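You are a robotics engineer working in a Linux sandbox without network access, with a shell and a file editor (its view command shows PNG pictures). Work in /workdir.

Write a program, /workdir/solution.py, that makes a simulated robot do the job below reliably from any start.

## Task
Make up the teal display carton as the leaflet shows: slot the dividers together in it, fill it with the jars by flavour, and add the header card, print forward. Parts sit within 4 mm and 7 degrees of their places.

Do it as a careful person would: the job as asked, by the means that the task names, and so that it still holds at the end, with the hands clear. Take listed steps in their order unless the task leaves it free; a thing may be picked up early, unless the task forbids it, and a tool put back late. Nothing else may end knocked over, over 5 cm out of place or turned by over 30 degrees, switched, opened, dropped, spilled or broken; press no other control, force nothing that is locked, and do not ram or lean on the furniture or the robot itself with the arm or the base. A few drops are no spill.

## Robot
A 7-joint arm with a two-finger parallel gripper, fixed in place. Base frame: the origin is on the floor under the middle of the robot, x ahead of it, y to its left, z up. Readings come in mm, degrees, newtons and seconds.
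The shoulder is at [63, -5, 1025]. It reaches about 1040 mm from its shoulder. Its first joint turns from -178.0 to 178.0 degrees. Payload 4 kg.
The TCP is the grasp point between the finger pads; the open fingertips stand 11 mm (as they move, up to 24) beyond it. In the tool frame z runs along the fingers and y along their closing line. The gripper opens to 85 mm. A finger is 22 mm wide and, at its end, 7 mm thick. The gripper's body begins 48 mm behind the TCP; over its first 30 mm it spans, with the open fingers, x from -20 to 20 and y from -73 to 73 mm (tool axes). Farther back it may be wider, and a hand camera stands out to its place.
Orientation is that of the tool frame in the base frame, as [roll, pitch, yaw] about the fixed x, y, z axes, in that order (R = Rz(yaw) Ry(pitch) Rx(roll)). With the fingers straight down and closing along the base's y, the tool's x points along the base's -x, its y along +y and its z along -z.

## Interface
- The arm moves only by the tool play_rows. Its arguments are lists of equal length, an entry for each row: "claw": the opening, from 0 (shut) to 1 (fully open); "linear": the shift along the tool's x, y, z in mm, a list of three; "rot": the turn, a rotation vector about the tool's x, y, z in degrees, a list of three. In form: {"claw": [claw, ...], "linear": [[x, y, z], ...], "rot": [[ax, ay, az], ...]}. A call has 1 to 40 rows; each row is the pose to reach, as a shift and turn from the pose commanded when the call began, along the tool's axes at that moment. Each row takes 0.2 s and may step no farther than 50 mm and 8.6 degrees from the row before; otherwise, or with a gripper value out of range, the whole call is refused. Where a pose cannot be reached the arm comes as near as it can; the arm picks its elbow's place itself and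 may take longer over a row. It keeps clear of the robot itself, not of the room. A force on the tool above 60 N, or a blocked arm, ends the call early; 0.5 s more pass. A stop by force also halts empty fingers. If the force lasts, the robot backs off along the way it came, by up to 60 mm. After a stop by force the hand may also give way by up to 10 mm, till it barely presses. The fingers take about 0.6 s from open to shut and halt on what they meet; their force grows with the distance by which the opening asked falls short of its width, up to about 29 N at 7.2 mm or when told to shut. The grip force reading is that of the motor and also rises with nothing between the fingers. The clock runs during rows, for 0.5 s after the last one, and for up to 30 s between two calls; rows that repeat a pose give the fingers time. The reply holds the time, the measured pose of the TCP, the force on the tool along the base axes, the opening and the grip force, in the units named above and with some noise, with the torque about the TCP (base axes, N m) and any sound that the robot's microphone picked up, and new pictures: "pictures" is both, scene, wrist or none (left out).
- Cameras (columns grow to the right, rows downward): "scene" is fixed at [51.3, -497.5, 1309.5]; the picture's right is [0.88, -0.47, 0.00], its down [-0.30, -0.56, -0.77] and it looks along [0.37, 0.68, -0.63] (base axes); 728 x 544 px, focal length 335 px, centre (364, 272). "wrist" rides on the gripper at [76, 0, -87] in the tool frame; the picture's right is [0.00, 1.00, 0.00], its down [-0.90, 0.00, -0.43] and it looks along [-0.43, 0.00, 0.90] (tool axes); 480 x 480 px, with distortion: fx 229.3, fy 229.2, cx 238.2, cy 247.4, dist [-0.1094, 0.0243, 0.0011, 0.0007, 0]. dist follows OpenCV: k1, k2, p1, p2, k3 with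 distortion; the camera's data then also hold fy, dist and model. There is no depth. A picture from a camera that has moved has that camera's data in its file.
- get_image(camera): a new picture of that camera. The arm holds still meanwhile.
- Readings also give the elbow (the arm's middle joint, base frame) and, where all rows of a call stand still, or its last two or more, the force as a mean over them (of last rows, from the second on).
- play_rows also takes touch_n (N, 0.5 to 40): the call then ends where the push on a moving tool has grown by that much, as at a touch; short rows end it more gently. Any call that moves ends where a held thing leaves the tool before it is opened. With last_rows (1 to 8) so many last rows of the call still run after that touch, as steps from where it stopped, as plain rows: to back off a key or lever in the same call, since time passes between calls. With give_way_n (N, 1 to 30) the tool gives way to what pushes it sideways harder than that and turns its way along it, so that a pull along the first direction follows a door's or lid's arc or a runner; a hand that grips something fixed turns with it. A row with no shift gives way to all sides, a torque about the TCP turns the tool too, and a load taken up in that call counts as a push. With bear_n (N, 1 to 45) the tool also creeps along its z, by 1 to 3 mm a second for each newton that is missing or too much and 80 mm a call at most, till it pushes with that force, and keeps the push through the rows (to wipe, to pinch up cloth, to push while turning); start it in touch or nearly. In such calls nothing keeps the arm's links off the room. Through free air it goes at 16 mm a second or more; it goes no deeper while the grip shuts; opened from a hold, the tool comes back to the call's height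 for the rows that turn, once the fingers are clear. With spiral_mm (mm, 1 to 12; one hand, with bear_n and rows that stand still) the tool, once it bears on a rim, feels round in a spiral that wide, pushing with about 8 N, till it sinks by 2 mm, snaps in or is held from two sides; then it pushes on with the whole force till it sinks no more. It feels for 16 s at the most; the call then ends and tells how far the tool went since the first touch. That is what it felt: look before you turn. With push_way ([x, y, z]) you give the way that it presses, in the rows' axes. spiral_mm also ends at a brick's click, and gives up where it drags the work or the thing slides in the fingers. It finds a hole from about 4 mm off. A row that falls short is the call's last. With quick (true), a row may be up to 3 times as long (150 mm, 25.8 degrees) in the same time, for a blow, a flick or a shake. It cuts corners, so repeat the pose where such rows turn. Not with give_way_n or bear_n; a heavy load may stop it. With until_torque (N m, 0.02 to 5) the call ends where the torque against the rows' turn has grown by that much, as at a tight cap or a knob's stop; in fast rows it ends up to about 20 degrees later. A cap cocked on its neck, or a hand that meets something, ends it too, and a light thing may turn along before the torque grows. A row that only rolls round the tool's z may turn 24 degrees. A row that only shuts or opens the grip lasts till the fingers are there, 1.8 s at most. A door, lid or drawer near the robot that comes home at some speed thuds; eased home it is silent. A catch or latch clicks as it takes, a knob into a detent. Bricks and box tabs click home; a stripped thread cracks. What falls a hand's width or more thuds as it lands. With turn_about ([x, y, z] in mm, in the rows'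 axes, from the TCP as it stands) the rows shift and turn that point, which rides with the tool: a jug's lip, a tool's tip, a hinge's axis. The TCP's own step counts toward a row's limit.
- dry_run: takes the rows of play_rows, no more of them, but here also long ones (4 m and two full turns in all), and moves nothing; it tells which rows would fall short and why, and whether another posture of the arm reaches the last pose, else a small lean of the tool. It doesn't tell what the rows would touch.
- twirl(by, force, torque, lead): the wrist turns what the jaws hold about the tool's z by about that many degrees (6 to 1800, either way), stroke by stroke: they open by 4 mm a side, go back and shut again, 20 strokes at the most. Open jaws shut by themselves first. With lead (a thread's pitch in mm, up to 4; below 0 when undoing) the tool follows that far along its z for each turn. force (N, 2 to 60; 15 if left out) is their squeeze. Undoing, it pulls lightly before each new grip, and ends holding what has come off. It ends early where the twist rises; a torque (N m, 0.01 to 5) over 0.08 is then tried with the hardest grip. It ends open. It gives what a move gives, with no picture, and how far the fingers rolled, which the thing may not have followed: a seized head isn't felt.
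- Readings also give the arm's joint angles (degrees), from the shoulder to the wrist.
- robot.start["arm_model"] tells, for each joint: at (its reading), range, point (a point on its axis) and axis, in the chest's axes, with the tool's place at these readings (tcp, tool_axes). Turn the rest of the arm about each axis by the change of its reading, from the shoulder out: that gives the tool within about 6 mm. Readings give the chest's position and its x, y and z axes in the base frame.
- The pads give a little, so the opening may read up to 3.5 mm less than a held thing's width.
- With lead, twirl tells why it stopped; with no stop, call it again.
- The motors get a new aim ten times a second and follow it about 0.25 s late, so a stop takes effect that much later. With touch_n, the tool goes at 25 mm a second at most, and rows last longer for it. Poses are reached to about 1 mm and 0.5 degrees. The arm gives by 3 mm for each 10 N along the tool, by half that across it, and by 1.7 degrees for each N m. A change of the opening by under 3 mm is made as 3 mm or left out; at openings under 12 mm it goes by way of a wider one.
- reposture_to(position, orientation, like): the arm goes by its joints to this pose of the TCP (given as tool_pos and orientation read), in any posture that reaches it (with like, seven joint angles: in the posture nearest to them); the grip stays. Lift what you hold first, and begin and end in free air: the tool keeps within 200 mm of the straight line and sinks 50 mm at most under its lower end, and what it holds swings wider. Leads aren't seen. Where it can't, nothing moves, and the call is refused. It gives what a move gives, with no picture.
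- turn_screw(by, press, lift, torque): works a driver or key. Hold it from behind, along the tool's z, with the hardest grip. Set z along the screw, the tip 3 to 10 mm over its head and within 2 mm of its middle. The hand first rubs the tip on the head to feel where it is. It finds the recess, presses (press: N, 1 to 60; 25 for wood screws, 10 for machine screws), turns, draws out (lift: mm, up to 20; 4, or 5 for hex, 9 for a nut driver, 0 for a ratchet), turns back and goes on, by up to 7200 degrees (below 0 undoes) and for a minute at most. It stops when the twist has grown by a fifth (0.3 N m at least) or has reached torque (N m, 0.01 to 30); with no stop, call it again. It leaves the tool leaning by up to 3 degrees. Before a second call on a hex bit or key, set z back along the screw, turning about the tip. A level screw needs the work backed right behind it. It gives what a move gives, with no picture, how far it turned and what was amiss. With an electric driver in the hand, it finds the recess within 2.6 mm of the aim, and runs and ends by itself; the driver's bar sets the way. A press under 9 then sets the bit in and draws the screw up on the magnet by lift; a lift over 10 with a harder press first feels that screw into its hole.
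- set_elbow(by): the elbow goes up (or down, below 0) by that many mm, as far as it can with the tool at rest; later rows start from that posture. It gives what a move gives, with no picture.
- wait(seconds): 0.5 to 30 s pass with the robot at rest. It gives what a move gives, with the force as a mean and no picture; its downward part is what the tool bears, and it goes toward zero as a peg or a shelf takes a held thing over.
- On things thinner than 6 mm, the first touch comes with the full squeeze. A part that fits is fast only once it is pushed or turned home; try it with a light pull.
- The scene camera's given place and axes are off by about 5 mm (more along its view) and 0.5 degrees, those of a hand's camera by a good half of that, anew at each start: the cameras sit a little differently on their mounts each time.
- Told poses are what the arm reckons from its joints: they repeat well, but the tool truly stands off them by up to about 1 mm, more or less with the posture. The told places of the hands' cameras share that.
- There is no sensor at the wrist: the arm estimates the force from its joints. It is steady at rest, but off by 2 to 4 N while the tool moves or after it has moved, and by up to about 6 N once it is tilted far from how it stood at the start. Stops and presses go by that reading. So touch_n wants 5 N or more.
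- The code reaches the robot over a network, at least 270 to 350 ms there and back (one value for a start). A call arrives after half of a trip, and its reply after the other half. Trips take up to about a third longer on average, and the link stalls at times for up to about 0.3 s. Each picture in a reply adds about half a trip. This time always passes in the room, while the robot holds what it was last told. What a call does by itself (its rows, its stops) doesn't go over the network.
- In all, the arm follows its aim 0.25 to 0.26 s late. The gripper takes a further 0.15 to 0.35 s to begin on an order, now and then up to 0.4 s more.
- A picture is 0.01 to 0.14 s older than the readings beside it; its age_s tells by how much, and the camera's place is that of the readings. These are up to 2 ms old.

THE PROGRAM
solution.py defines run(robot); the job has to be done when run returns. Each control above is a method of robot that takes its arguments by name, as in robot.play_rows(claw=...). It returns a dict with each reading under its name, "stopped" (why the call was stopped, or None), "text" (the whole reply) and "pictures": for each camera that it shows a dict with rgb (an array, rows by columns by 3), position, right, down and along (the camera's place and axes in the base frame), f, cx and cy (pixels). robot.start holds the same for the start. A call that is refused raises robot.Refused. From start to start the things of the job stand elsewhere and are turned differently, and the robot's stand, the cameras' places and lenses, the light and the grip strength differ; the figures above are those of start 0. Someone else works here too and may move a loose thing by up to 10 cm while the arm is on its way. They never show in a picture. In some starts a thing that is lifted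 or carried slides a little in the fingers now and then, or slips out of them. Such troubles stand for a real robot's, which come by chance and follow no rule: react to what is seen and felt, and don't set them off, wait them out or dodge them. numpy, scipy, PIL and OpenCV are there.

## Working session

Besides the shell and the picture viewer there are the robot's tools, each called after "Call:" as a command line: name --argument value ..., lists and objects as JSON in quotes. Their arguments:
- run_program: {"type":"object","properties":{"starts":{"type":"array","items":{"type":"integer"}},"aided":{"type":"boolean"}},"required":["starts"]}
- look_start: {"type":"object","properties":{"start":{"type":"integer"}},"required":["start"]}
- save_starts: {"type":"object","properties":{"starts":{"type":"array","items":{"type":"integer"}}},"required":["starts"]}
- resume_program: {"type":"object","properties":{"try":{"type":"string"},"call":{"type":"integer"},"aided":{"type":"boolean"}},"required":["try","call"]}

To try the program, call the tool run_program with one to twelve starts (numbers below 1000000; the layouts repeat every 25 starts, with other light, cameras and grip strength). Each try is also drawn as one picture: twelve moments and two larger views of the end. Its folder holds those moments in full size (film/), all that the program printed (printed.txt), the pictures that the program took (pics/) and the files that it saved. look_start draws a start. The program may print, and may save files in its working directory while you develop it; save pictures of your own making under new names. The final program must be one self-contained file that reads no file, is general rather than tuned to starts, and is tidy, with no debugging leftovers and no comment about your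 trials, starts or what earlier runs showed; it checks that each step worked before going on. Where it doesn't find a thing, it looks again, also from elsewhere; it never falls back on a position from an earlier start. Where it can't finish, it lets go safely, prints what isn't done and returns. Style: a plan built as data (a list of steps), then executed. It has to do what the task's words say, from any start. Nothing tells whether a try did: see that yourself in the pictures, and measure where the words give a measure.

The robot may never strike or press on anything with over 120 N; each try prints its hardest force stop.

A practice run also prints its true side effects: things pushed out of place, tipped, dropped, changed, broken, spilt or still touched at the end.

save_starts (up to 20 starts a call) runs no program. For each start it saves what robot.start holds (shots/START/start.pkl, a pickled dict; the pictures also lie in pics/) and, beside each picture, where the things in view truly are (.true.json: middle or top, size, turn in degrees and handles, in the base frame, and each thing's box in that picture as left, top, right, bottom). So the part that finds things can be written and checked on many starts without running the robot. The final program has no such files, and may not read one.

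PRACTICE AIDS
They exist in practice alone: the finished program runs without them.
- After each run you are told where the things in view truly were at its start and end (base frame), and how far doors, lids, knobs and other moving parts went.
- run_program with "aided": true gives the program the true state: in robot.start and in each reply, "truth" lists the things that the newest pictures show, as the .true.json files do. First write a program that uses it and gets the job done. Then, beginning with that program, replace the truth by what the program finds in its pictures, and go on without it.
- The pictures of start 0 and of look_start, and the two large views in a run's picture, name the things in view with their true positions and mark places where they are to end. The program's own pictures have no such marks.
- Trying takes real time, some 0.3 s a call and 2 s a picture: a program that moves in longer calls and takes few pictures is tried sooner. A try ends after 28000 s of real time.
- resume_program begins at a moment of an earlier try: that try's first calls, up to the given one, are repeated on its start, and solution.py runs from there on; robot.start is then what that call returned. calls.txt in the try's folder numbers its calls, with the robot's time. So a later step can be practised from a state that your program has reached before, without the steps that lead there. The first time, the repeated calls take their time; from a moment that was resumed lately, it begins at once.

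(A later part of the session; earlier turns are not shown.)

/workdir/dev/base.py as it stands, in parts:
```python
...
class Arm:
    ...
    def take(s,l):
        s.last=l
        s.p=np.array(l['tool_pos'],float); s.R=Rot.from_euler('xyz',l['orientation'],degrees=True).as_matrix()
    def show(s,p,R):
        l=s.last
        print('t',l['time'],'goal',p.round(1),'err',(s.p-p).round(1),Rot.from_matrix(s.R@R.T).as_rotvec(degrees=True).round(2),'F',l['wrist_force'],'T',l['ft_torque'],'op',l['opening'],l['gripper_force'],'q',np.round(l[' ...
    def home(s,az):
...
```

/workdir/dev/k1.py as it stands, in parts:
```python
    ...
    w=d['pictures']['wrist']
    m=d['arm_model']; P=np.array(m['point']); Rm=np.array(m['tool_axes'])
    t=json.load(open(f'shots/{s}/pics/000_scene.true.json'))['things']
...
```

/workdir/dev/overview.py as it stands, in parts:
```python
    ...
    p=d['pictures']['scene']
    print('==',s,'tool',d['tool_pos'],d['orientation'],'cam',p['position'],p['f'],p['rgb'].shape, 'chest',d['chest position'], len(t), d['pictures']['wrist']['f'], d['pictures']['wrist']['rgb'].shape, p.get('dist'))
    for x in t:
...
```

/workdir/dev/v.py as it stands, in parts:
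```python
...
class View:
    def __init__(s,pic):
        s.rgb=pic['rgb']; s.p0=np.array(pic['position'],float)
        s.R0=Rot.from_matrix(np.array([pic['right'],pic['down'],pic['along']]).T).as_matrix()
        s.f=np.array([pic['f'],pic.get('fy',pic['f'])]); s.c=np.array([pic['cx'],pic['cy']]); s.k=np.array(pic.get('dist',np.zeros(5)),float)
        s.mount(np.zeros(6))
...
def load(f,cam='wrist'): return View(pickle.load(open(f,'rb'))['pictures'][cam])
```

```bash
mkdir -p /workdir/src; cd /workdir/src; cat > a_geometry.py <<'E'
"""Makes up the drink mix display: dividers, jars by flavour, header card.

Lengths are in mm and angles in degrees.  A pose is a 4 x 4 matrix.  The frame of
a thing has its origin in the middle of its foot, x to its right, y to its back.
"""
import itertools
from dataclasses import dataclass

import cv2
import numpy as np
from scipy.ndimage import gaussian_filter1d, maximum_filter
from scipy.optimize import least_squares
from scipy.spatial.transform import Rotation


# ----------------------------------------------------------------- geometry

X, Y, Z = np.eye(3)


def wrap(angle):
    return (angle + 180.0) % 360.0 - 180.0


def unit(v):
    return v / np.maximum(np.linalg.norm(v, axis=-1, keepdims=True), 1e-9)


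def heading(angle):
    a = np.radians(angle)
    return np.stack([np.cos(a), np.sin(a), np.zeros_like(a)], -1)


def bearing(v):
    return float(np.degrees(np.arctan2(v[1], v[0])))


def pose(place=(0, 0, 0), yaw=0.0, tilt=0.0, lean=0.0):
    """A frame turned about z, then leant about its x, then with its x tilted up."""
    (ca, ct, cl), (sa, st, sl) = (f(np.radians([yaw, tilt, lean])) for f in (np.cos, np.sin))
    frame = np.eye(4)
    frame[:3, :3] = (np.array([[ca, -sa, 0], [sa, ca, 0], [0, 0, 1]])
                     @ np.array([[1, 0, 0], [0, cl, -sl], [0, sl, cl]])
                     @ np.array([[ct, 0, -st], [0, 1, 0], [st, 0, ct]]))
    frame[:3, 3] = place
    return frame


def angles(frame):
    """The yaw, tilt and lean of a frame."""
    yaw, lean, dip = Rotation.from_matrix(frame[:3, :3]).as_euler("ZXY", degrees=True)
    return np.array([yaw, -dip, lean])


def origin(frame):
    return frame[:3, 3]


def yaw_of(frame):
    return bearing(frame[:3, 0])


def inverse(frame):
    return np.linalg.inv(frame)


def apply(frame, points):
    return np.asarray(points, float) @ frame[:3, :3].T + origin(frame)


def raised(frame, height):
    return pose(Z * height) @ frame


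def turn_of(frame):
    return Rotation.from_matrix(frame[:3, :3]).as_rotvec(degrees=True)


def twist(shift, turn):
    frame = pose(shift)
    frame[:3, :3] = Rotation.from_rotvec(turn, degrees=True).as_matrix()
    return frame


def gap(a, b):
    """The distance and the angle between two poses."""
    step = inverse(a) @ b
    return np.linalg.norm(origin(step)), np.linalg.norm(turn_of(step))


@dataclass(eq=False)
class Solid:
    """A box standing on its frame's origin, with its upright edges rounded."""
    frame: np.ndarray
    size: tuple
    rounding: float = 0.0

    def distance(self, points):
        half = np.array(self.size) / 2
        local = np.abs((points - origin(self.frame)) @ self.frame[:3, :3] - Z * half[2]) - half
        x, y, z = local[..., 0] + self.rounding, local[..., 1] + self.rounding, local[..., 2]
        side = np.hypot(np.maximum(x, 0), np.maximum(y, 0)) + np.minimum(np.maximum(x, y), 0) - self.rounding
        return np.hypot(np.maximum(side, 0), np.maximum(z, 0)) + np.minimum(np.maximum(side, z), 0)


def clearance(points, solids):
    return min((solid.distance(points).min() for solid in solids), default=np.inf)


E
cat > b_things.py <<'E'
# --------------------------------------------------------- things and plan

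TABLE = 740.0                   # nominal height of the table top
CARTON = (186.0, 184.0, 54.0)
CARTON_FLOOR = 4.0
CELL = 57.0                     # pitch of the cells
GRID_Y = -4.0                   # middle of the cells in the carton
INSIDE = 84.0                   # half the width of the carton's inside
HEADER_Y = 86.0                 # the slot in the back wall
SLOT = 4.0                      # width of grooves and slots
BLOCK = (100.0, 200.0, 22.0)    # the slotted block that holds the cards
BLOCK_PITCH, BLOCK_FLOOR = 41.0, 6.0
JAR = (50.0, 50.0, 84.0)
CARDS = {"brown": (178.0, 3.0, 50.0), "white": (166.0, 3.0, 50.0), "header": (160.0, 3.0, 150.0)}
KIT = ("brown", "brown", "white", "white", "header")    # in the block, front to back
LID_HUES = {"orange": (8, 42), "lemon": (42, 80), "guava": (80, 165)}


def block_slot(index):
    return pose((0, (index - 2) * BLOCK_PITCH, BLOCK_FLOOR))


E
cat > c_vision.py <<'E'
# ------------------------------------------------------------------- vision

class View:
    """A picture with its camera.  The opening is given for the hand's camera only."""

    def __init__(self, picture, opening=None, correction=np.eye(4)):
        self.rgb = np.asarray(picture["rgb"], np.float32)
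        self.focal = np.array([picture["f"], picture.get("fy", picture["f"])])
        self.centre = np.array([picture["cx"], picture["cy"]])
        self.distortion = np.array(picture.get("dist", np.zeros(5)), float)
        self.told = pose(picture["position"])
        axes = np.column_stack([picture["right"], picture["down"], picture["along"]])
        self.told[:3, :3] = Rotation.from_matrix(axes).as_matrix()
        self.frame = self.told @ correction
        self.opening = opening

    @property
    def eye(self):
        return origin(self.frame)

    def project(self, points):
        local = (points - self.eye) @ self.frame[:3, :3]
        x, y = (np.clip(local[..., k] / np.maximum(local[..., 2], 1e-3), -4, 4) for k in (0, 1))
        k1, k2, p1, p2, k3 = self.distortion
        r = x * x + y * y
        gain = 1 + r * (k1 + r * (k2 + r * k3))
        bent = [x * gain + 2 * p1 * x * y + p2 * (r + 2 * x * x), y * gain + 2 * p2 * x * y + p1 * (r + 2 * y * y)]
        return np.stack(bent, -1) * self.focal + self.centre

    def shows(self, pixels):
        """Which pixels are in the picture and clear of the gripper."""
        rows, columns = self.rgb.shape[:2]
        inside = ((pixels > 5) & (pixels < (columns - 6, rows - 6))).all(-1)
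        if self.opening is None:
            return inside
        x, y = np.moveaxis((pixels - self.centre) / self.focal, -1, 0)
        off_finger = np.maximum(np.abs(np.abs(x) - (self.opening / 2 + 4) / 122) - 0.11, 0)
        return inside & (y < np.minimum(0.06 + 1.5 * off_finger, 0.2 + 0.3 * off_finger))

    def colours(self, pixels):
        flat = pixels.reshape(len(pixels), -1, 2).astype(np.float32)
        found = cv2.remap(self.rgb, flat, None, cv2.INTER_LINEAR, borderMode=cv2.BORDER_REPLICATE)
        return found.reshape(pixels.shape[:-1] + (3,))

    def measure(self, points, quality):
        """A quality of the colour seen at each point; NaN where it is out of sight."""
        pixels = self.project(points)
        return np.where(self.shows(pixels), quality(self.colours(pixels)), np.nan)

    def hidden(self, points, solids, margin=0.0):
        rays = points[:, None] + unit(self.eye - points)[:, None] * np.arange(3, 200, 2.5)[:, None]
        covered = np.zeros(len(points), bool)
        for solid in solids:
            covered |= solid.distance(rays).min(1) < margin
        return covered


def ramp(value, low, high):
    return np.clip((value - low) / (high - low), 0, 1)


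def hsv(rgb):
    flat = cv2.cvtColor(np.asarray(rgb, np.float32).reshape(-1, 1, 3) / 255, cv2.COLOR_RGB2HSV)
    return np.moveaxis(flat.reshape(np.shape(rgb)), -1, 0)


def teal(rgb):
    hue, saturation, value = hsv(rgb)
    return ramp(np.abs(hue - 180), 30, 20) * ramp(saturation, 0.2, 0.4) * ramp(value, 0.03, 0.08)


def yellow(rgb):
    hue, saturation, value = hsv(rgb)
    return ramp(np.abs(hue - 64), 20, 13) * ramp(saturation, 0.35, 0.55) * ramp(value, 0.1, 0.2)


def white(rgb):
    _, saturation, value = hsv(rgb)
    return ramp(saturation, 0.3, 0.15) * ramp(value, 0.2, 0.4)


def mean_seen(values, missing=0.0):
    """The mean over the first axis that leaves out NaN."""
    count = np.isfinite(values).sum(0)
    return np.where(count > 0, np.nansum(values, 0) / np.maximum(count, 1), missing)


class Chart:
    """A square grid over the table, on which patterns are searched for."""

    def __init__(self, middle, span, step):
        ticks = np.arange(-span, span + step, step)
        self.step = step
        self.points = np.stack(np.meshgrid(middle[0] + ticks, middle[1] + ticks, [0.0], indexing="ij"), -1)[:, :, 0]

    def layer(self, views, quality, height):
        return np.array([view.measure(self.points + Z * height, quality) for view in views], np.float32)

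    def shifted(self, layer, offset):
        shift = np.float32([[1, 0, -offset[1] / self.step], [0, 1, -offset[0] / self.step]])
        return cv2.warpAffine(layer, shift, layer.shape[::-1])

    def search(self, probes, yaws):
        """The best score, place and yaw for probes given as (layer, points, weight)."""
        best = (-np.inf, None, None)
        probes = [(np.float32(layer * weight / len(points)), points) for layer, points, weight in probes]
        for yaw in yaws:
            right, back = heading(yaw), heading(yaw + 90)
            score = sum(self.shifted(layer, x * right + y * back) for layer, points in probes for x, y in points)
            if score.max() > best[0]:
                best = (score.max(), self.points[np.unravel_index(score.argmax(), score.shape)], yaw)
        return best


# How red, green and blue change when an edge is crossed in its outward direction.
DARKER, LIGHTER = (-0.33, -0.33, -0.33), (0.33, 0.33, 0.33)
OFF_TEAL, OFF_WHITE, OFF_YELLOW = (0.8, -0.2, -0.2), (0.8, 0.0, -0.8), (0.0, -0.3, 0.8)


def edge(start, end, outward, change, count):
    """Samples of a straight edge, as rows of point, half stretch, outward direction and change of colour."""
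    start, run = np.array(start, float), np.subtract(end, start)
    points = start + (np.arange(count)[:, None] + 0.5) / count * run
    stretch = unit(run) * min(3.0, 0.4 * np.linalg.norm(run) / count)
    return np.hstack([points, np.tile(np.concatenate([stretch, outward, change]), (count, 1))])


def peak(slope, offsets, reach):
    """Where each row of slopes peaks within reach, and how high."""
    rows = np.arange(len(slope))
    top = np.where(np.abs(offsets) <= reach, slope, -np.inf).argmax(1)
    before, at, after = (slope[rows, top + k] for k in (-1, 0, 1))
    shift = np.clip(0.5 * (before - after) / np.minimum(before - 2 * at + after, -1e-6), -1, 1)
    return offsets[top] + shift * (offsets[1] - offsets[0]), np.where((at >= before) & (at >= after), at, 0)


class Trace:
    """The places where a view shows the sampled edges of a thing, within reach pixels of where they should be."""

    def __init__(self, view, frame, edges, reach):
        points = apply(frame, edges[:, :3])
        pixels = view.project(points)
        along = view.project(points + edges[:, 3:6] @ frame[:3, :3].T) - pixels
        outward = view.project(points + edges[:, 6:9] @ frame[:3, :3].T) - pixels
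        normals = unit(along[:, ::-1] * (1, -1))
        normals *= np.sign((normals * outward).sum(1, keepdims=True))
        offsets = np.arange(-reach - 2, reach + 2.1, 0.25)
        grid = (pixels[:, None, None] + offsets[:, None, None] * normals[:, None, None]
                + np.linspace(-1, 1, 5)[:, None] * along[:, None, None])
        profiles = (view.colours(grid).mean(2) * edges[:, None, 9:]).sum(-1)
        found, strength = peak(4 * gaussian_filter1d(profiles, 2.0, order=1), offsets, reach)
        shown = view.shows(pixels)
        good = shown & (strength > 4)
        self.view, self.expected = view, shown.sum()
        self.points, self.normals = edges[good, :3], normals[good]
        self.pixels = (pixels + found[:, None] * normals)[good]

    def misses(self, frame):
        return ((self.view.project(apply(frame, self.points)) - self.pixels) * self.normals).sum(1)


def fit_edges(sights, place, spread, reaches):
    """Fits parameters, which start at zero, so that edges lie where the views show them.

    A sight is a view with edge samples; place(parameters) gives a frame for each.
    Returns the parameters and, for each sight, how many samples agree and how many should.
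    """
    values = np.zeros(len(spread))
    for reach in reaches:
        traces = [Trace(view, frame, edges, reach) for (view, edges), frame in zip(sights, place(values))]

        def misses(trial):
            found = np.concatenate([trace.misses(frame) for trace, frame in zip(traces, place(trial))])
            soft = reach / 5
            return np.concatenate([np.sign(found) * soft * np.sqrt(np.log1p((found / soft) ** 2)), trial / spread])

        values = least_squares(misses, values, x_scale=spread, max_nfev=25).x
    agreed = [(np.abs(trace.misses(frame)) < 0.9).sum() for trace, frame in zip(traces, place(values))]
    return values, np.array(agreed), np.array([trace.expected for trace in traces])


def in_sight(view, frame, edges, solids, margin=0.0):
    """The edge samples that no solid hides; the first is kept so that there always is one."""
    keep = ~view.hidden(apply(frame, edges[:, :3]), solids, margin)
    keep[0] = True
    return edges[keep]


def spot_carton(view):
    """Roughly where a view shows a teal patch of the carton's size within the arm's reach."""
    chart = Chart((0, 0), 1150, 10)
    patch = mean_seen(chart.layer([view], teal, TABLE + CARTON[2] / 2))
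    distance = np.linalg.norm(chart.points, axis=-1)
    inside = list(itertools.product((-60, -30, 0, 30, 60), repeat=2))
    around = 190 * heading(np.arange(0, 360, 20))[:, :2]
    score, place, _ = chart.search([(patch * (distance > 200) * (distance < 1000), inside, 1), (patch, around, -1)], [0])
    return place if score > 0.3 else None


def search_carton(view, near, table):
    """The carton's frame, up to quarter turns, from its outline."""
    chart = Chart(near, 270, 3)
    rim, foot = (chart.layer([view], teal, height)[0] for height in (table + CARTON[2], table))

    def square(half):
        return [p for s in (-half, half) for t in np.linspace(-85, 85, 7) for p in ((s, t), (t, s))]

    probes = [(np.nan_to_num(rim - 0.4), square(89), 1), (np.nan_to_num(0.4 - np.fmin(rim, foot)), square(97), 1)]
    score, place, yaw = chart.search(probes, np.arange(0, 90, 2))
    return pose(place + Z * table, yaw) if score > 0.3 else None


def carton_edges(eye, empty):
    """The edges of the carton's rim, for an eye given in the carton's frame."""
    (wide, deep), top = np.array(CARTON[:2]) / 2, CARTON[2]
    found = []
    for s in (-1, 1):
        found.append(edge((s * wide, 4 - deep, top), (s * wide, deep - 4, top), s * X,
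                          OFF_TEAL if s * eye[0] < wide else DARKER, 24))
        found.append(edge((4 - wide, s * deep, top), (wide - 4, s * deep, top), s * Y,
                          OFF_TEAL if s * eye[1] < deep else DARKER, 24))
        slot = HEADER_Y + s * SLOT / 2
        found.append(edge((-76, slot, top), (76, slot, top), -s * Y, DARKER, 12))
        for k in (-1, 0, 1):
            x, y = k * CELL, GRID_Y + k * CELL
            found.append(edge((s * INSIDE, y - 22, top), (s * INSIDE, y + 22, top), -s * X, DARKER, 3))
            found.append(edge((x - 22, GRID_Y + s * INSIDE, top), (x + 22, GRID_Y + s * INSIDE, top), -s * Y, DARKER, 3))
        for row, side in itertools.product((-1, 1) if empty else (), (-1, 1)):
            y = GRID_Y + (row * CELL + side * SLOT) / 2
            found.append(edge((s * (INSIDE + 1.5), y, top), (s * (INSIDE + 5), y, top), -side * Y, DARKER, 2))
    return np.vstack(found)


def carton_sight(view, carton, solids, empty):
    edges = carton_edges(apply(inverse(carton), view.eye), empty)
    return view, in_sight(view, carton, edges, solids, 1.5)


def fit_carton(view, carton, solids=(), empty=False, rise=0.5):
    """The carton's frame refined in one view, and the share of its edges that agree."""
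    def place(v):
        return [carton @ pose(v[:3], v[3])]

    values, agreed, expected = fit_edges([carton_sight(view, carton, solids, empty)], place,
                                         np.array([10, 10, rise, 5]), (8, 4, 2))
    return place(values)[0], agreed[0] / max(expected[0], 40)


def face_carton(views, carton, solids=()):
    """The quarter turn of a frame that puts the header's slot at the back, and by how much it stands out."""
    scores = []
    for quarter in range(4):
        frame, dips = carton @ pose(yaw=90 * quarter), []
        lines = apply(frame, [[(x, y, CARTON[2]) for y in np.arange(80, 92.1, 0.5)] for x in np.arange(-72, 73, 6)])
        for view in views:
            light = view.measure(lines, lambda rgb: rgb[..., 1] + 5)
            light = light[np.isfinite(light).all(1) & ~view.hidden(lines[:, 4], solids)]
            walls = np.minimum(light[:, :9].max(1), light[:, 16:22].max(1))
            dips.extend(1 - light[:, 9:16].min(1) / walls)
        scores.append(np.median(dips) if len(dips) > 5 else 0.0)
    return carton @ pose(yaw=90 * int(np.argmax(scores))), np.diff(np.sort(scores))[-1]


def calibrate(views, carton, solids):
    """How the hand's camera truly sits on its mount, and the carton's frame, from views of the empty carton."""
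    def place(v):
        for view in views:
            view.frame = view.told @ twist(v[4:7], v[7:])
        return [carton @ pose(v[:3], v[3])] * len(views)

    sights = [carton_sight(view, carton, solids, True) for view in views]
    values, agreed, expected = fit_edges(sights, place, np.array([10, 10, 5, 5, 4, 4, 6, 0.5, 0.5, 0.5]), (9, 5, 3, 2))
    return twist(values[4:7], values[7:]), place(values)[0], agreed / np.maximum(expected, 40)


def search_block(views, near, span, table):
    """Roughly the frame of the full block, from the header's print and the white strips."""
    chart = Chart(near, span, 5)

    def common(quality, height):
        layers = chart.layer(views, quality, table + height)
        return mean_seen(layers) ** 2 * ramp(np.isfinite(layers).sum(0), 0, min(len(views), 2))

    def line(index, back=0.0):
        return [(x, (index - 2) * BLOCK_PITCH + back) for x in (-70, -45, -15, 15, 45, 70)]

    def ends(*indices):
        return [(x, (index - 2) * BLOCK_PITCH) for index in indices for x in (-95, 95)]

    field, band, strips = common(yellow, 108), common(teal, 126), common(white, 52)
    probes = [(field, line(4, -4), 1.5), (field, ends(4), -0.5), (band, line(4, -5), 1.0), (band, ends(4), -0.5),
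              (strips, line(2) + line(3), 1.0), (strips, ends(2, 3), -0.5), (strips, line(0) + line(1), -0.5)]
    score, place, yaw = chart.search(probes, np.arange(0, 360, 3))
    return pose(place + Z * table, yaw) if score > 1.0 else None


def card_edges(kind, eye):
    """The top and the ends of an upright card, for an eye given in the card's frame."""
    length, thick, top = CARDS[kind]
    front = np.sign(eye[1]) or 1.0
    found = []
    for s in (-1, 1):
        if s == front or kind != "brown":
            found.append(edge((6 - length / 2, s * thick / 2, top), (length / 2 - 6, s * thick / 2, top),
                              s * Y, DARKER, 14))
        x, y = s * length / 2, thick / 2 * (front if s * eye[0] < length / 2 else -front)
        if abs(eye[1]) < 0.12 * (eye[2] - top):
            continue
        if kind == "header":
            found.append(edge((x, y, 20), (x, y, 105), s * X, OFF_YELLOW, 8))
            found.append(edge((x, y, 115), (x, y, top - 5), s * X, OFF_TEAL, 4))
        else:
            found.append(edge((x, y, 15), (x, y, top - 5), s * X, OFF_WHITE if kind == "white" else LIGHTER, 5))
    return np.vstack(found)


def fit_block(views, block, cards, solids, reaches=(5, 3, 2)):
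    """The block's frame, the frames of its cards and the share of each card's edges that agree.

    The cards are given as (kind, frame in the block); each may slide along its slot and lean in it.
    """
    def frames(v):
        base = block @ pose((v[0], v[1], 0), v[2])
        return [base @ seat @ pose((slide, 0, 8), lean=lean) @ pose((0, 0, -8))
                for (_, seat), (slide, lean) in zip(cards, v[3:].reshape(-1, 2))]

    bodies = [Solid(block @ seat, CARDS[kind]) for kind, seat in cards]
    sights = [(view, in_sight(view, body.frame, card_edges(kind, apply(inverse(body.frame), view.eye)),
                              [other for other in bodies if other is not body] + list(solids), 1.0))
              for view in views for (kind, _), body in zip(cards, bodies)]
    spread = np.array([10, 10, 5] + [v for kind, _ in cards for v in (0.7, 2.0 if kind == "header" else 0.4)])
    values, agreed, expected = fit_edges(sights, lambda v: frames(v) * len(views), spread, reaches)
    agreed, expected = (count.reshape(len(views), -1).sum(0) for count in (agreed, expected))
    seats = [seat @ pose((slide, 0, 0)) for (_, seat), slide in zip(cards, values[3::2])]
    return block @ pose((values[0], values[1], 0), values[2]), seats, agreed / np.maximum(expected, 8)


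def flavour_of(colour):
    hue, saturation, value = hsv(colour)
    names = [name for name, (low, high) in LID_HUES.items() if low <= hue < high]
    return names[0] if names and saturation > 0.12 and value > 0.2 else None


def search_lids(views, near, span, height):
    """Round, evenly coloured lids at a height, as (score, place, flavour), the clearest first."""
    chart = Chart(near, span, 2)
    spokes = heading(np.arange(0, 360, 11.25))
    disc = cv2.getStructuringElement(cv2.MORPH_ELLIPSE, (19, 19)).astype(np.float32)
    disc /= disc.sum()
    scores, colours = [], []
    for view in views:
        pixels = view.project(chart.points + Z * height)
        flat = cv2.GaussianBlur(view.colours(pixels), (0, 0), 0.7)
        dx, dy = np.gradient(flat, axis=(0, 1))
        steep = np.sqrt((dx * dx + dy * dy).sum(-1))
        ring = 0
        for spoke in spokes[:len(spokes) // 2]:
            across = ((dx * spoke[0] + dy * spoke[1]) ** 2).sum(-1) / (steep ** 2 + 25)
            ring = ring + sum(chart.shifted(np.float32(across), s * spoke * (JAR[0] / 2 - 0.4)) for s in (-1, 1))
        rough = cv2.filter2D(np.float32(steep ** 2 / (steep ** 2 + 50)), -1, disc)
        whole = cv2.blur(np.float32(view.shows(pixels)), (25, 25)) > 0.85
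        scores.append(np.where(whole, ring / len(spokes) - rough, np.nan))
        colours.append(np.where(whole[..., None], cv2.filter2D(flat, -1, disc), np.nan))
    slack = [np.where(np.isfinite(one), maximum_filter(np.nan_to_num(one), 3), np.nan) for one in scores]
    score, colour = mean_seen(np.array(slack)) + 0.05 * mean_seen(np.array(scores)), mean_seen(np.array(colours))
    peaks = np.argwhere((score == maximum_filter(score, 31)) & (score > 0.3))
    lids = [(score[i, j], chart.points[i, j] + Z * height, flavour_of(colour[i, j])) for i, j in peaks]
    return sorted((lid for lid in lids if lid[2]), key=lambda lid: -lid[0])


def fit_lid(view, middle, rise=0.3):
    """The middle of a lid's top refined in one view, and the share of its rim that agrees."""
    spokes = heading(np.arange(0, 360, 6.0))
    rim = spokes * (JAR[0] / 2 - 0.4)
    spread, shift = np.array([10, 10, rise]), np.zeros(3)
    for reach in (7, 4, 2.5):
        pixels = view.project(middle + shift + rim)
        normals = unit((np.roll(pixels, 1, 0) - np.roll(pixels, -1, 0))[:, ::-1] * (1, -1))
        normals *= np.sign((normals * (pixels - pixels.mean(0))).sum(1, keepdims=True))
        offsets = np.arange(-reach - 3, reach + 2.1, 0.25)
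        grid = (pixels[:, None, None] + offsets[:, None, None] * normals[:, None, None]
                + np.linspace(-1.5, 1.5, 4)[:, None] * (normals[:, ::-1] * (1, -1))[:, None, None])
        profiles = view.colours(grid).mean(2)
        unlike = np.linalg.norm(profiles - profiles[:, :6].mean(1, keepdims=True), axis=-1)
        found, strength = peak(4 * gaussian_filter1d(70 * np.tanh(unlike / 70), 2.0, order=1), offsets, reach)
        shown = view.shows(pixels)
        good, seen = shown & (strength > 5), pixels + found[:, None] * normals

        def misses(trial):
            return np.concatenate([((view.project(middle + trial + rim) - seen) * normals).sum(1)[good], trial / spread])

        shift = least_squares(misses, shift, loss="soft_l1", f_scale=0.5).x
    return middle + shift, (np.abs(misses(shift)[:-3]) < 1.3).sum() / max(shown.sum(), 25)


E
cd ../dev; cat > lib.py <<'E'
import glob,pickle,json,time,sys
for f in sorted(glob.glob('/workdir/src/[a-y]_*.py')): exec(compile(open(f).read(),f,'exec'))
np.set_printoptions(suppress=True,precision=2,linewidth=220)
def truth(s):
    t=json.load(open(f'/workdir/shots/{s%25}/pics/000_scene.true.json'))['things']
    carton=pose(t[0]['centre'][:2]+[740],t[0]['yaw']); block=pose(t[2]['centre'][:2]+[740],t[2]['yaw'])
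    return carton,block,[(x['name'].split()[0],np.array(x['centre'][:2]+[824.])) for x in t if 'jar' in x['name']]
def diff(a,b):
    d=inverse(a)@b; return np.r_[origin(d),yaw_of(d)]
def pk(f):
    d=pickle.load(open(f,'rb')); return View(d['pictures']['wrist'],d['last']['opening'])
E
cat > t1.py <<'E'
from lib import *
o=[]
for s in range(25):
    d=pickle.load(open(f'../shots/{s}/start.pkl','rb'))
    p=spot_carton(View(d['pictures']['scene'])); o.append(None if p is None else round(np.linalg.norm((p-origin(truth(s)[0]))[:2])))
print(o)
for s in (5,8,12):
    R=f'../runs/006_start{s}/'; C,B,J=truth(s); t=time.time()
    ov=[pk(R+f'over{k}.pkl') for k in range(3)]; cv=[pk(R+f'cart{k}.pkl') for k in range(5)]
    c=search_carton(ov[1],origin(C)+[30,20,0],740); print(s,'coarse',diff(C,c))
    c,q=fit_carton(ov[1],c,rise=5); print(diff(C,c),q)
    c,m=face_carton(ov[1:2],c); print(diff(C,c),m,time.time()-t)
    b=search_block(ov,origin(c),500,740); print('block uncal',diff(B,b),time.time()-t)
    corr,c,q=calibrate(ov+cv,c,[]); print('cal',origin(corr),turn_of(corr),diff(C,c),q,time.time()-t, face_carton(cv,c)[1])
    print(np.array([np.r_[diff(c,fit_carton(v,c)[0])] for v in cv]).T)
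    b=search_block(ov,origin(c),500,740); print('block',diff(B,b),time.time()-t)
    cards=[(k,block_slot(i)) for i,k in enumerate(KIT)]
    b,seats,q=fit_block(ov,b,cards,[]); print(diff(B,b),np.array([x[0,3] for x in seats]),q,time.time()-t)
    for k in range(4):
        v=pk(R+f'rack{k}.pkl'); v.frame=v.told@corr
        b2,seats,q=fit_block([v],b,cards,[]); print('  ',diff(B,b2),np.array([x[0,3] for x in seats]),q)
    for sc,p,f in search_lids(ov,origin(c),560,824):
        n,tp=min(J,key=lambda j:np.linalg.norm(j[1]-p)); print(f'  {sc:.2f}',f,n,p-tp,end=';')
    print(time.time()-t)
E
python3 t1.py
```

```text
[15, 31, 30, 34, 9, 15, 17, 38, 8, 4, 14, 4, 57, 25, 4, 16, 24, 22, 31, 63, 16, 8, 21, 18, 10]
5 coarse [-1.39  1.44  0.   90.  ]
[-2.02  5.63  0.71 89.97] 0.44871794871794873
[-2.02  5.63  0.71 -0.03] 0.3955884 0.4563779830932617
block uncal [-1.82  2.97  0.   -0.  ] 1.387298345565796
cal [ 1.74  1.04 -3.27] [-0.5  -0.05  0.11] [-0.47 -0.53 -0.82 -0.08] [0.98 0.9  0.76 1.   0.85 0.96 0.87 0.96] 1.7158229351043701 0.72103727
[[-0.03  0.33 -0.07  0.01  0.08]
 [-0.04  0.01 -0.08 -0.02  0.03]
 [ 0.07  0.29  0.13 -0.12 -0.19]
 [-0.01 -0.    0.02 -0.01 -0.01]]
block [-3.96  0.59  0.   -0.  ] 2.762035369873047
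[-0.61 -1.3   0.   -0.33] [ 0.23  0.09 -0.25 -0.26  0.2 ] [0.94 0.95 0.99 0.99 0.88] 3.0448551177978516
   [-0.49 -1.    0.   -0.51] [ 0.08 -0.   -0.05  0.01 -0.04] [0.96 0.71 1.   1.   0.88]
   [-0.46 -0.96  0.   -0.44] [ 0.02  0.07  0.05  0.13 -0.27] [0.95 0.88 1.   1.   0.9 ]
   [-0.49 -1.1   0.   -0.49] [-0.   -0.05  0.04 -0.01  0.02] [0.88 0.92 1.   1.   0.5 ]
   [-0.28 -0.9   0.   -0.46] [-0.02  0.01  0.   -0.11  0.12] [0.93 1.   1.   1.   0.96]
  0.88 guava guava [-1.7   0.95  0.  ];  0.88 lemon lemon [-3.7   1.95  0.  ];  0.80 guava guava [-1.7   1.95  0.  ];  0.79 orange orange [-0.7  -1.05  0.  ];  0.75 orange orange [-3.7   0.95  0.  ];  0.70 lemon lemon [-3.7  -0.05  0.  ];  0.63 orange orange [3.3  2.95 0.  ];4.398813486099243
8 coarse [ 0.54 -0.84  0.   91.  ]
[ 1.47 -4.47  1.64 90.49] 0.5897435897435898
[   1.47   -4.47    1.64 -179.51] 0.0386225 0.41527533531188965
block uncal [ 2.85  1.46  0.   -1.  ] 1.3243975639343262
cal [-1.42  0.7  -0.77] [ 0.06 -0.07  0.18] [   0.55   -0.38    0.15 -179.6 ] [0.67 0.66 0.71 0.72 0.75 0.74 0.76 0.74] 1.6594841480255127 0.7581943
[[ 0.1   0.05 -0.27  0.13  0.02]
 [-0.05  0.05  0.11 -0.03 -0.01]
 [-0.14 -0.04  0.01  0.14  0.08]
 [ 0.02 -0.05  0.04  0.01 -0.06]]
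block [-2.4   0.71  0.   -1.  ] 2.659331798553467
[ 0.6  -0.32  0.   -0.45] [-0.1   0.11 -0.01  0.04 -0.02] [0.76 0.77 0.97 0.97 0.78] 2.997750759124756
   [ 0.55 -0.35  0.   -0.36] [-0.01 -0.   -0.02  0.14 -0.11] [0.95 0.71 1.   1.   0.85]
   [ 0.5  -0.1   0.   -0.32] [-0.06 -0.06  0.15  0.22 -0.26] [0.81 0.75 1.   1.   1.  ]
   [ 0.06  0.55  0.   -0.38] [ 0.   -0.25 -0.03  0.06  0.22] [0.75 0.92 1.   1.   0.38]
   [ 0.55 -0.24  0.   -0.49] [-0.01  0.05  0.   -0.12  0.08] [1.   1.   1.   1.   0.71]
  0.92 lemon lemon [-2.75  0.39  0.  ];  0.89 orange orange [-2.75 -0.61  0.  ];  0.86 guava guava [ 0.25 -0.61  0.  ];  0.84 lemon lemon [-2.75 -0.61  0.  ];  0.76 orange orange [ 1.25 -0.61  0.  ];  0.34 lemon lemon [129.25  39.39   0.  ];  0.33 lemon orange [235.25 223.39   0.  ];  0.31 lemon lemon [ 55.25 -32.61   0.  ];4.441704988479614
12 coarse [-5.55 -3.02  0.   91.  ]
[-1.8  -2.5  -1.83 90.51] 0.54
[-1.8  -2.5  -1.83  0.51] 0.75520754 0.4110729694366455
block uncal [ 1.68 -3.71  0.    1.  ] 1.384904384613037
cal [-0.47 -1.28 -3.53] [ 0.04 -0.1   0.28] [-0.58  0.38 -0.07  0.3 ] [0.88 0.71 0.72 0.89 0.95 0.84 0.9  0.84] 1.7699990272521973 0.9347826
[[ 0.    0.07 -0.1  -0.06 -0.02]
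 [ 0.02 -0.03 -0.1  -0.01 -0.26]
 [ 0.04 -0.02  0.01  0.08  0.11]
 [ 0.02 -0.01 -0.01 -0.01  0.02]]
block [-1.91  3.45  0.    1.  ] 2.8878660202026367
[-0.09 -0.4   0.    0.29] [ 0.19  0.04  0.01  0.04 -0.27] [0.94 0.94 0.86 0.94 0.94] 3.216942071914673
   [ 0.02 -0.75  0.    0.38] [ 0.02 -0.    0.06 -0.05 -0.03] [0.95 0.64 0.89 1.   0.98]
   [ 0.26 -0.32  0.    0.42] [ 0.02  0.01 -0.    0.06 -0.09] [0.95 0.96 0.87 0.95 1.  ]
   [ 0.3  -0.04  0.    0.38] [-0.   -0.08  0.    0.07  0.01] [0.62 1.   0.8  0.96 0.5 ]
   [ 0.38 -0.22  0.    0.38] [-0.05 -0.04  0.    0.06  0.03] [0.93 0.91 1.   1.   1.  ]
  0.80 orange orange [0.88 0.68 0.  ];  0.79 lemon lemon [-0.12 -0.32  0.  ];  0.78 orange orange [-0.12  1.68  0.  ];  0.76 lemon lemon [-0.12 -0.32  0.  ];  0.76 guava guava [-1.12  1.68  0.  ];  0.52 orange orange [-0.12 -0.32  0.  ];  0.37 orange lemon [-241.12 -296.32    0.  ];4.595851898193359
```

```bash
cd /workdir/src; cat > d_arm.py <<'E'
# ---------------------------------------------------------------------- arm

# The hand's frame is the tool's turned over: x to the camera's side, z to the wrist.
TURN_OVER = np.diag([1.0, -1.0, -1.0, 1.0])
FULL_OPEN = 85.0


class Setback(Exception):
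    """A step did not work; it may be tried again."""


def fingertip(opening):
    """How far the fingertips stand beyond the TCP."""
    return np.sqrt(57.15 ** 2 - (opening / 2 - 5) ** 2) - 32.7


def strokes(corners, spacing):
    """Points along the lines from corner to corner."""
    corners = np.asarray(corners, float)
    return np.vstack([np.linspace(a, b, 2 + int(np.linalg.norm(b - a) / spacing)) for a, b in zip(corners, corners[1:])])


def box_points(low, high, spacing):
    corners = list(itertools.product(*zip(low, high)))
    return np.vstack([strokes(pair, spacing) for pair in itertools.combinations(corners, 2)
                      if np.count_nonzero(np.subtract(*pair)) == 1])


def hand_points(opening):
    """The outline of the fingers, their linkage, the camera and the wrist in the hand's frame."""
    half, tip = opening / 2, fingertip(opening)
    swing = np.radians(33.6) - np.arcsin((half - 5) / 57.15)
    knuckle = (13.5, 38.6 + 31.8 * np.cos(swing), 83.6 - 31.8 * np.sin(swing))
    finger = strokes([(0, half, -tip), (11, half, -tip), (11, half + 7.5, -tip), (0, half + 7.5, -tip),
                      (11, half + 7.5, -tip), (11, half + 8, 32 - tip), (13.5, half + 13, 37 - tip),
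                      (13.5, half + 24.5, 45 - tip), knuckle, (13.5, knuckle[1], 100)], 3)
    parts = [finger * (sx, sy, 1) for sx in (-1, 1) for sy in (-1, 1)]
    parts += [box_points(low, high, 6) for low, high in (((58, -22, 78), (104, 22, 122)), ((30, -48, 130), (85, 48, 165)),
                                                         ((-65, -18, 72), (-35, 18, 130)))]
    parts += [heading(np.arange(0, 360, 10)) * radius + Z * z
              for z, radius in ((68, 36), (85, 39), (105, 39), (135, 47), (170, 47), (220, 47))]
    return np.vstack(parts)


class Arm:
    """Moves the hand to poses in the base frame and keeps the latest readings."""

    def __init__(self, robot):
        self.robot = robot
        model = robot.start["arm_model"]
        joints = np.array(model["point"] + [model["tcp"]], float)
        self.shoulder = np.array(robot.start["chest position"]) + (*joints[0, :2], joints[1, 2])
        self.upper, self.fore, self.neck = (np.linalg.norm(joints[k + 2] - joints[k]) for k in (1, 3, 5))
        self.correction = np.eye(4)
        self.mounts = []
        self.take(robot.start)
        self.aim, self.claw = self.hand, min(self.opening, FULL_OPEN)

    def take(self, reply):
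        self.reply, self.opening = reply, reply["opening"]
        self.hand = pose(reply["tool_pos"])
        self.hand[:3, :3] = Rotation.from_euler("xyz", reply["orientation"], degrees=True).as_matrix()
        self.hand = self.hand @ TURN_OVER
        if "wrist" in reply.get("pictures", {}):
            self.view = View(reply["pictures"]["wrist"], self.opening, self.correction)

    def azimuth(self, place):
        return bearing(place - self.shoulder)

    def wrist(self, hand):
        """The wrist's middle, from the shoulder."""
        return apply(hand, Z * self.neck) - self.shoulder

    def spare_reach(self, hand):
        return self.upper + self.fore - 11 - np.linalg.norm(self.wrist(hand))

    def strain(self, hand):
        """How awkward a pose is with the elbow up; infinite where it is out of reach."""
        spare, wrist = self.spare_reach(hand), self.wrist(hand)
        span = np.linalg.norm(wrist)
        if spare < 0 or span < 255:
            return np.inf
        out = wrist / span
        along = (span ** 2 + self.upper ** 2 - self.fore ** 2) / (2 * span)
        elbow = out * along + unit(Z - out * out[2]) * np.sqrt(self.upper ** 2 - along ** 2)
        forearm = unit(wrist - elbow) @ hand[:3, :3]
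        bend, roll = np.degrees(np.arccos(-forearm[2])), abs(bearing(forearm))
        if bend > 114 or roll > 162:
            return np.inf
        return max(0, 30 - spare) / 10 + max(0, 30 - bend) / 4 + max(0, bend - 100) / 7 + (roll / 110) ** 4

    def within_reach(self, hand):
        """The pose, drawn toward the robot as far as is needed to reach it."""
        while self.spare_reach(hand) < 0 and np.linalg.norm(self.wrist(hand)[:2]) > 300:
            hand = pose(-2 * unit(self.wrist(hand) * (1, 1, 0))) @ hand
        return hand

    def line(self, start, end, step=40.0, turn=7.5):
        """Poses from start to end, turning the way that keeps the last joint off its stop."""
        ends = []
        for hand in (start, end):
            yaw, tilt, lean = angles(hand)
            outward = self.azimuth(origin(hand))
            ends.append(np.array([*origin(hand), outward + wrap(yaw - outward), tilt, lean]))
        change = ends[1] - ends[0]
        count = int(np.ceil(max(np.linalg.norm(change[:3]) / step, np.linalg.norm(change[3:]) / turn) - 1e-6))
        return [pose(v[:3], *v[3:]) for v in np.linspace(*ends, count + 1)[1:]]

    def play(self, poses, look=False, **options):
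        """Goes through the poses, one a row.  Tells whether it got to the last."""
        poses = list(poses) or [self.aim]
        poses += poses[-1:] * (2 if look else 0)
        for first in range(0, len(poses), 40):
            rows = poses[first:first + 40]
            steps = [TURN_OVER @ inverse(self.aim) @ hand @ TURN_OVER for hand in rows]
            if look and first + 40 >= len(poses):
                options["pictures"] = "wrist"
            self.take(self.robot.play_rows(claw=[self.claw / FULL_OPEN] * len(rows),
                                           linear=[origin(step).tolist() for step in steps],
                                           rot=[turn_of(step).tolist() for step in steps], **options))
            miss = inverse(rows[-1]) @ self.hand
            dbg('   miss', origin(miss), turn_of(miss))  #dbg
            if self.reply["stopped"] or np.linalg.norm(origin(miss)) > 4 or np.linalg.norm(turn_of(miss)) > 2:
                self.aim = self.hand
                return False
            self.aim = rows[-1] @ twist(0.2 * origin(miss), 0.2 * turn_of(miss))
        return True

    def move(self, goal, step=40.0, turn=7.5, **options):
        return self.play(self.line(self.aim, goal, step, turn), **options)

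    def feel(self, goal, force=8.0, **options):
        """A slow move that ends at a touch."""
        return self.move(goal, step=4.0, turn=2.0, touch_n=force, **options)

    def grip(self, opening, look=False):
        self.claw = opening
        self.play([self.aim] * 2, look)

    def look(self):
        self.view = View(self.robot.get_image(camera="wrist")["pictures"]["wrist"], self.opening, self.correction)
        return self.view

    def raise_elbow(self):
        """Brings the elbow back up where it has swung far to one side."""
        out, elbow = unit(self.wrist(self.hand)), np.array(self.reply["elbow"]) - self.shoulder
        swung, up = elbow - out * (elbow @ out), unit(Z - out * out[2])
        if unit(swung) @ up < 0.8 and abs(self.reply["joint angles"][6]) < 110:
            self.take(self.robot.set_elbow(by=float(np.linalg.norm(swung) * up[2] - swung[2])))

    def face(self, azimuth):
        """Takes the ready posture: elbow up, hand high and the last joint in mid range."""
        ready = pose(self.shoulder + heading(azimuth) * 400 + Z * 65, azimuth)
        turned = Rotation.from_matrix((ready @ TURN_OVER)[:3, :3]).as_euler("xyz", degrees=True)
        try:
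            self.take(self.robot.reposture_to(position=origin(ready).tolist(), orientation=turned.tolist(),
                                              like=[azimuth, 15, 0, 80, 0, 85, 0]))
            self.aim = ready if gap(ready, self.hand)[0] < 2 else self.hand
        except self.robot.Refused:
            self.move(ready)


E
sed -i '/self.mounts = \[\]/d' d_arm.py
cd ../dev; cat > t2.py <<'E'
from lib import *
out=[]
for s in (5,8,12):
    R=f'../runs/006_start{s}/'; C,B,J=truth(s)
    ov=[pk(R+f'over{k}.pkl') for k in range(3)]; cv=[pk(R+f'cart{k}.pkl') for k in range(5)]
    corr,c,q=calibrate(ov+cv,C,[])
    M=np.eye(4); a=np.radians(25.53); M[:3,:3]=np.array([[0,1,0],[-np.cos(a),0,-np.sin(a)],[-np.sin(a),0,np.cos(a)]]).T; M[:3,3]=[76.45,0,-86.75]
    for v in cv:
        hand=v.told@inverse(M)@TURN_OVER
        ys=np.arange(-14,14.01,.1); o=[]
        for z in (-18,-8,4):
            P=apply(hand,[[(11,y,z+dz) for y in ys] for dz in (-3,-1,1,3)])
            g=v.colours(v.project(P)).mean(0).mean(-1)
            sh=np.arange(-25,26); e=[np.abs(g[140+k-60:140+k+61]-g[140+k-60:140+k+61][::-1]).mean() for k in sh]
            o.append(sh[np.argmin(e)]*.1)
        print(s,np.array(o),end=' ')
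    print()
    P=apply(hand,[[(11,y,z) for y in np.arange(-40,40,.2)] for z in np.arange(-30,50,.2)]); im=v.colours(v.project(P)); im[:,200]=(255,0,0); im[150]=(255,0,0); im[30]=(255,0,0); out.append(im[...,::-1])
cv2.imwrite('m.png',np.hstack(out))
# leaflet check in all layouts
ims=[]
for s in range(25):
    d=pickle.load(open(f'../shots/{s}/start.pkl','rb')); v=View(d['pictures']['scene']); C,B,J=truth(s)
    P=np.array([j[1] for j in J]); e=unit((P[1]+P[7]+P[8])/3-(P[0]+P[6]+P[3])/3); 
    F=pose(origin(C),bearing(e))@pose((0,175,0),lean=-27)
    G=np.stack(np.meshgrid(np.arange(-150,250,1.6),[0],np.arange(190,-70,-1.6),indexing='ij'),-1)[:,0].transpose(1,0,2)
    ims.append(v.colours(v.project(apply(F,G)))[...,::-1])
cv2.imwrite('m2.png',np.vstack([np.hstack(ims[k:k+5]) for k in range(0,25,5)]))
E
python3 t2.py
```

```text
5 [0.1 0.2 0.2] 5 [0.1 0.1 0.1] 5 [2.4 0.2 0.1] 5 [-0.1 -0.1  0. ] 5 [-0.1  0.2  0.1] 
8 [ 0.  -0.1 -0.1] 8 [ 0.  -0.1 -0.1] 8 [-0.4 -0.3 -0.3] 8 [ 0.  -0.1 -0.2] 8 [-0.2 -0.3 -0.3] 
12 [-0.2 -0.1 -0.1] 12 [-0.2 -0.1 -0.1] 12 [-0.1 -0.1 -0.1] 12 [0.1 0.1 0. ] 12 [0.2 0.1 0. ] [ WARN:0@2.002] global loadsave.cpp:1063 imwrite_ Unsupported depth image for selected encoder is fallbacked to CV_8U.
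```

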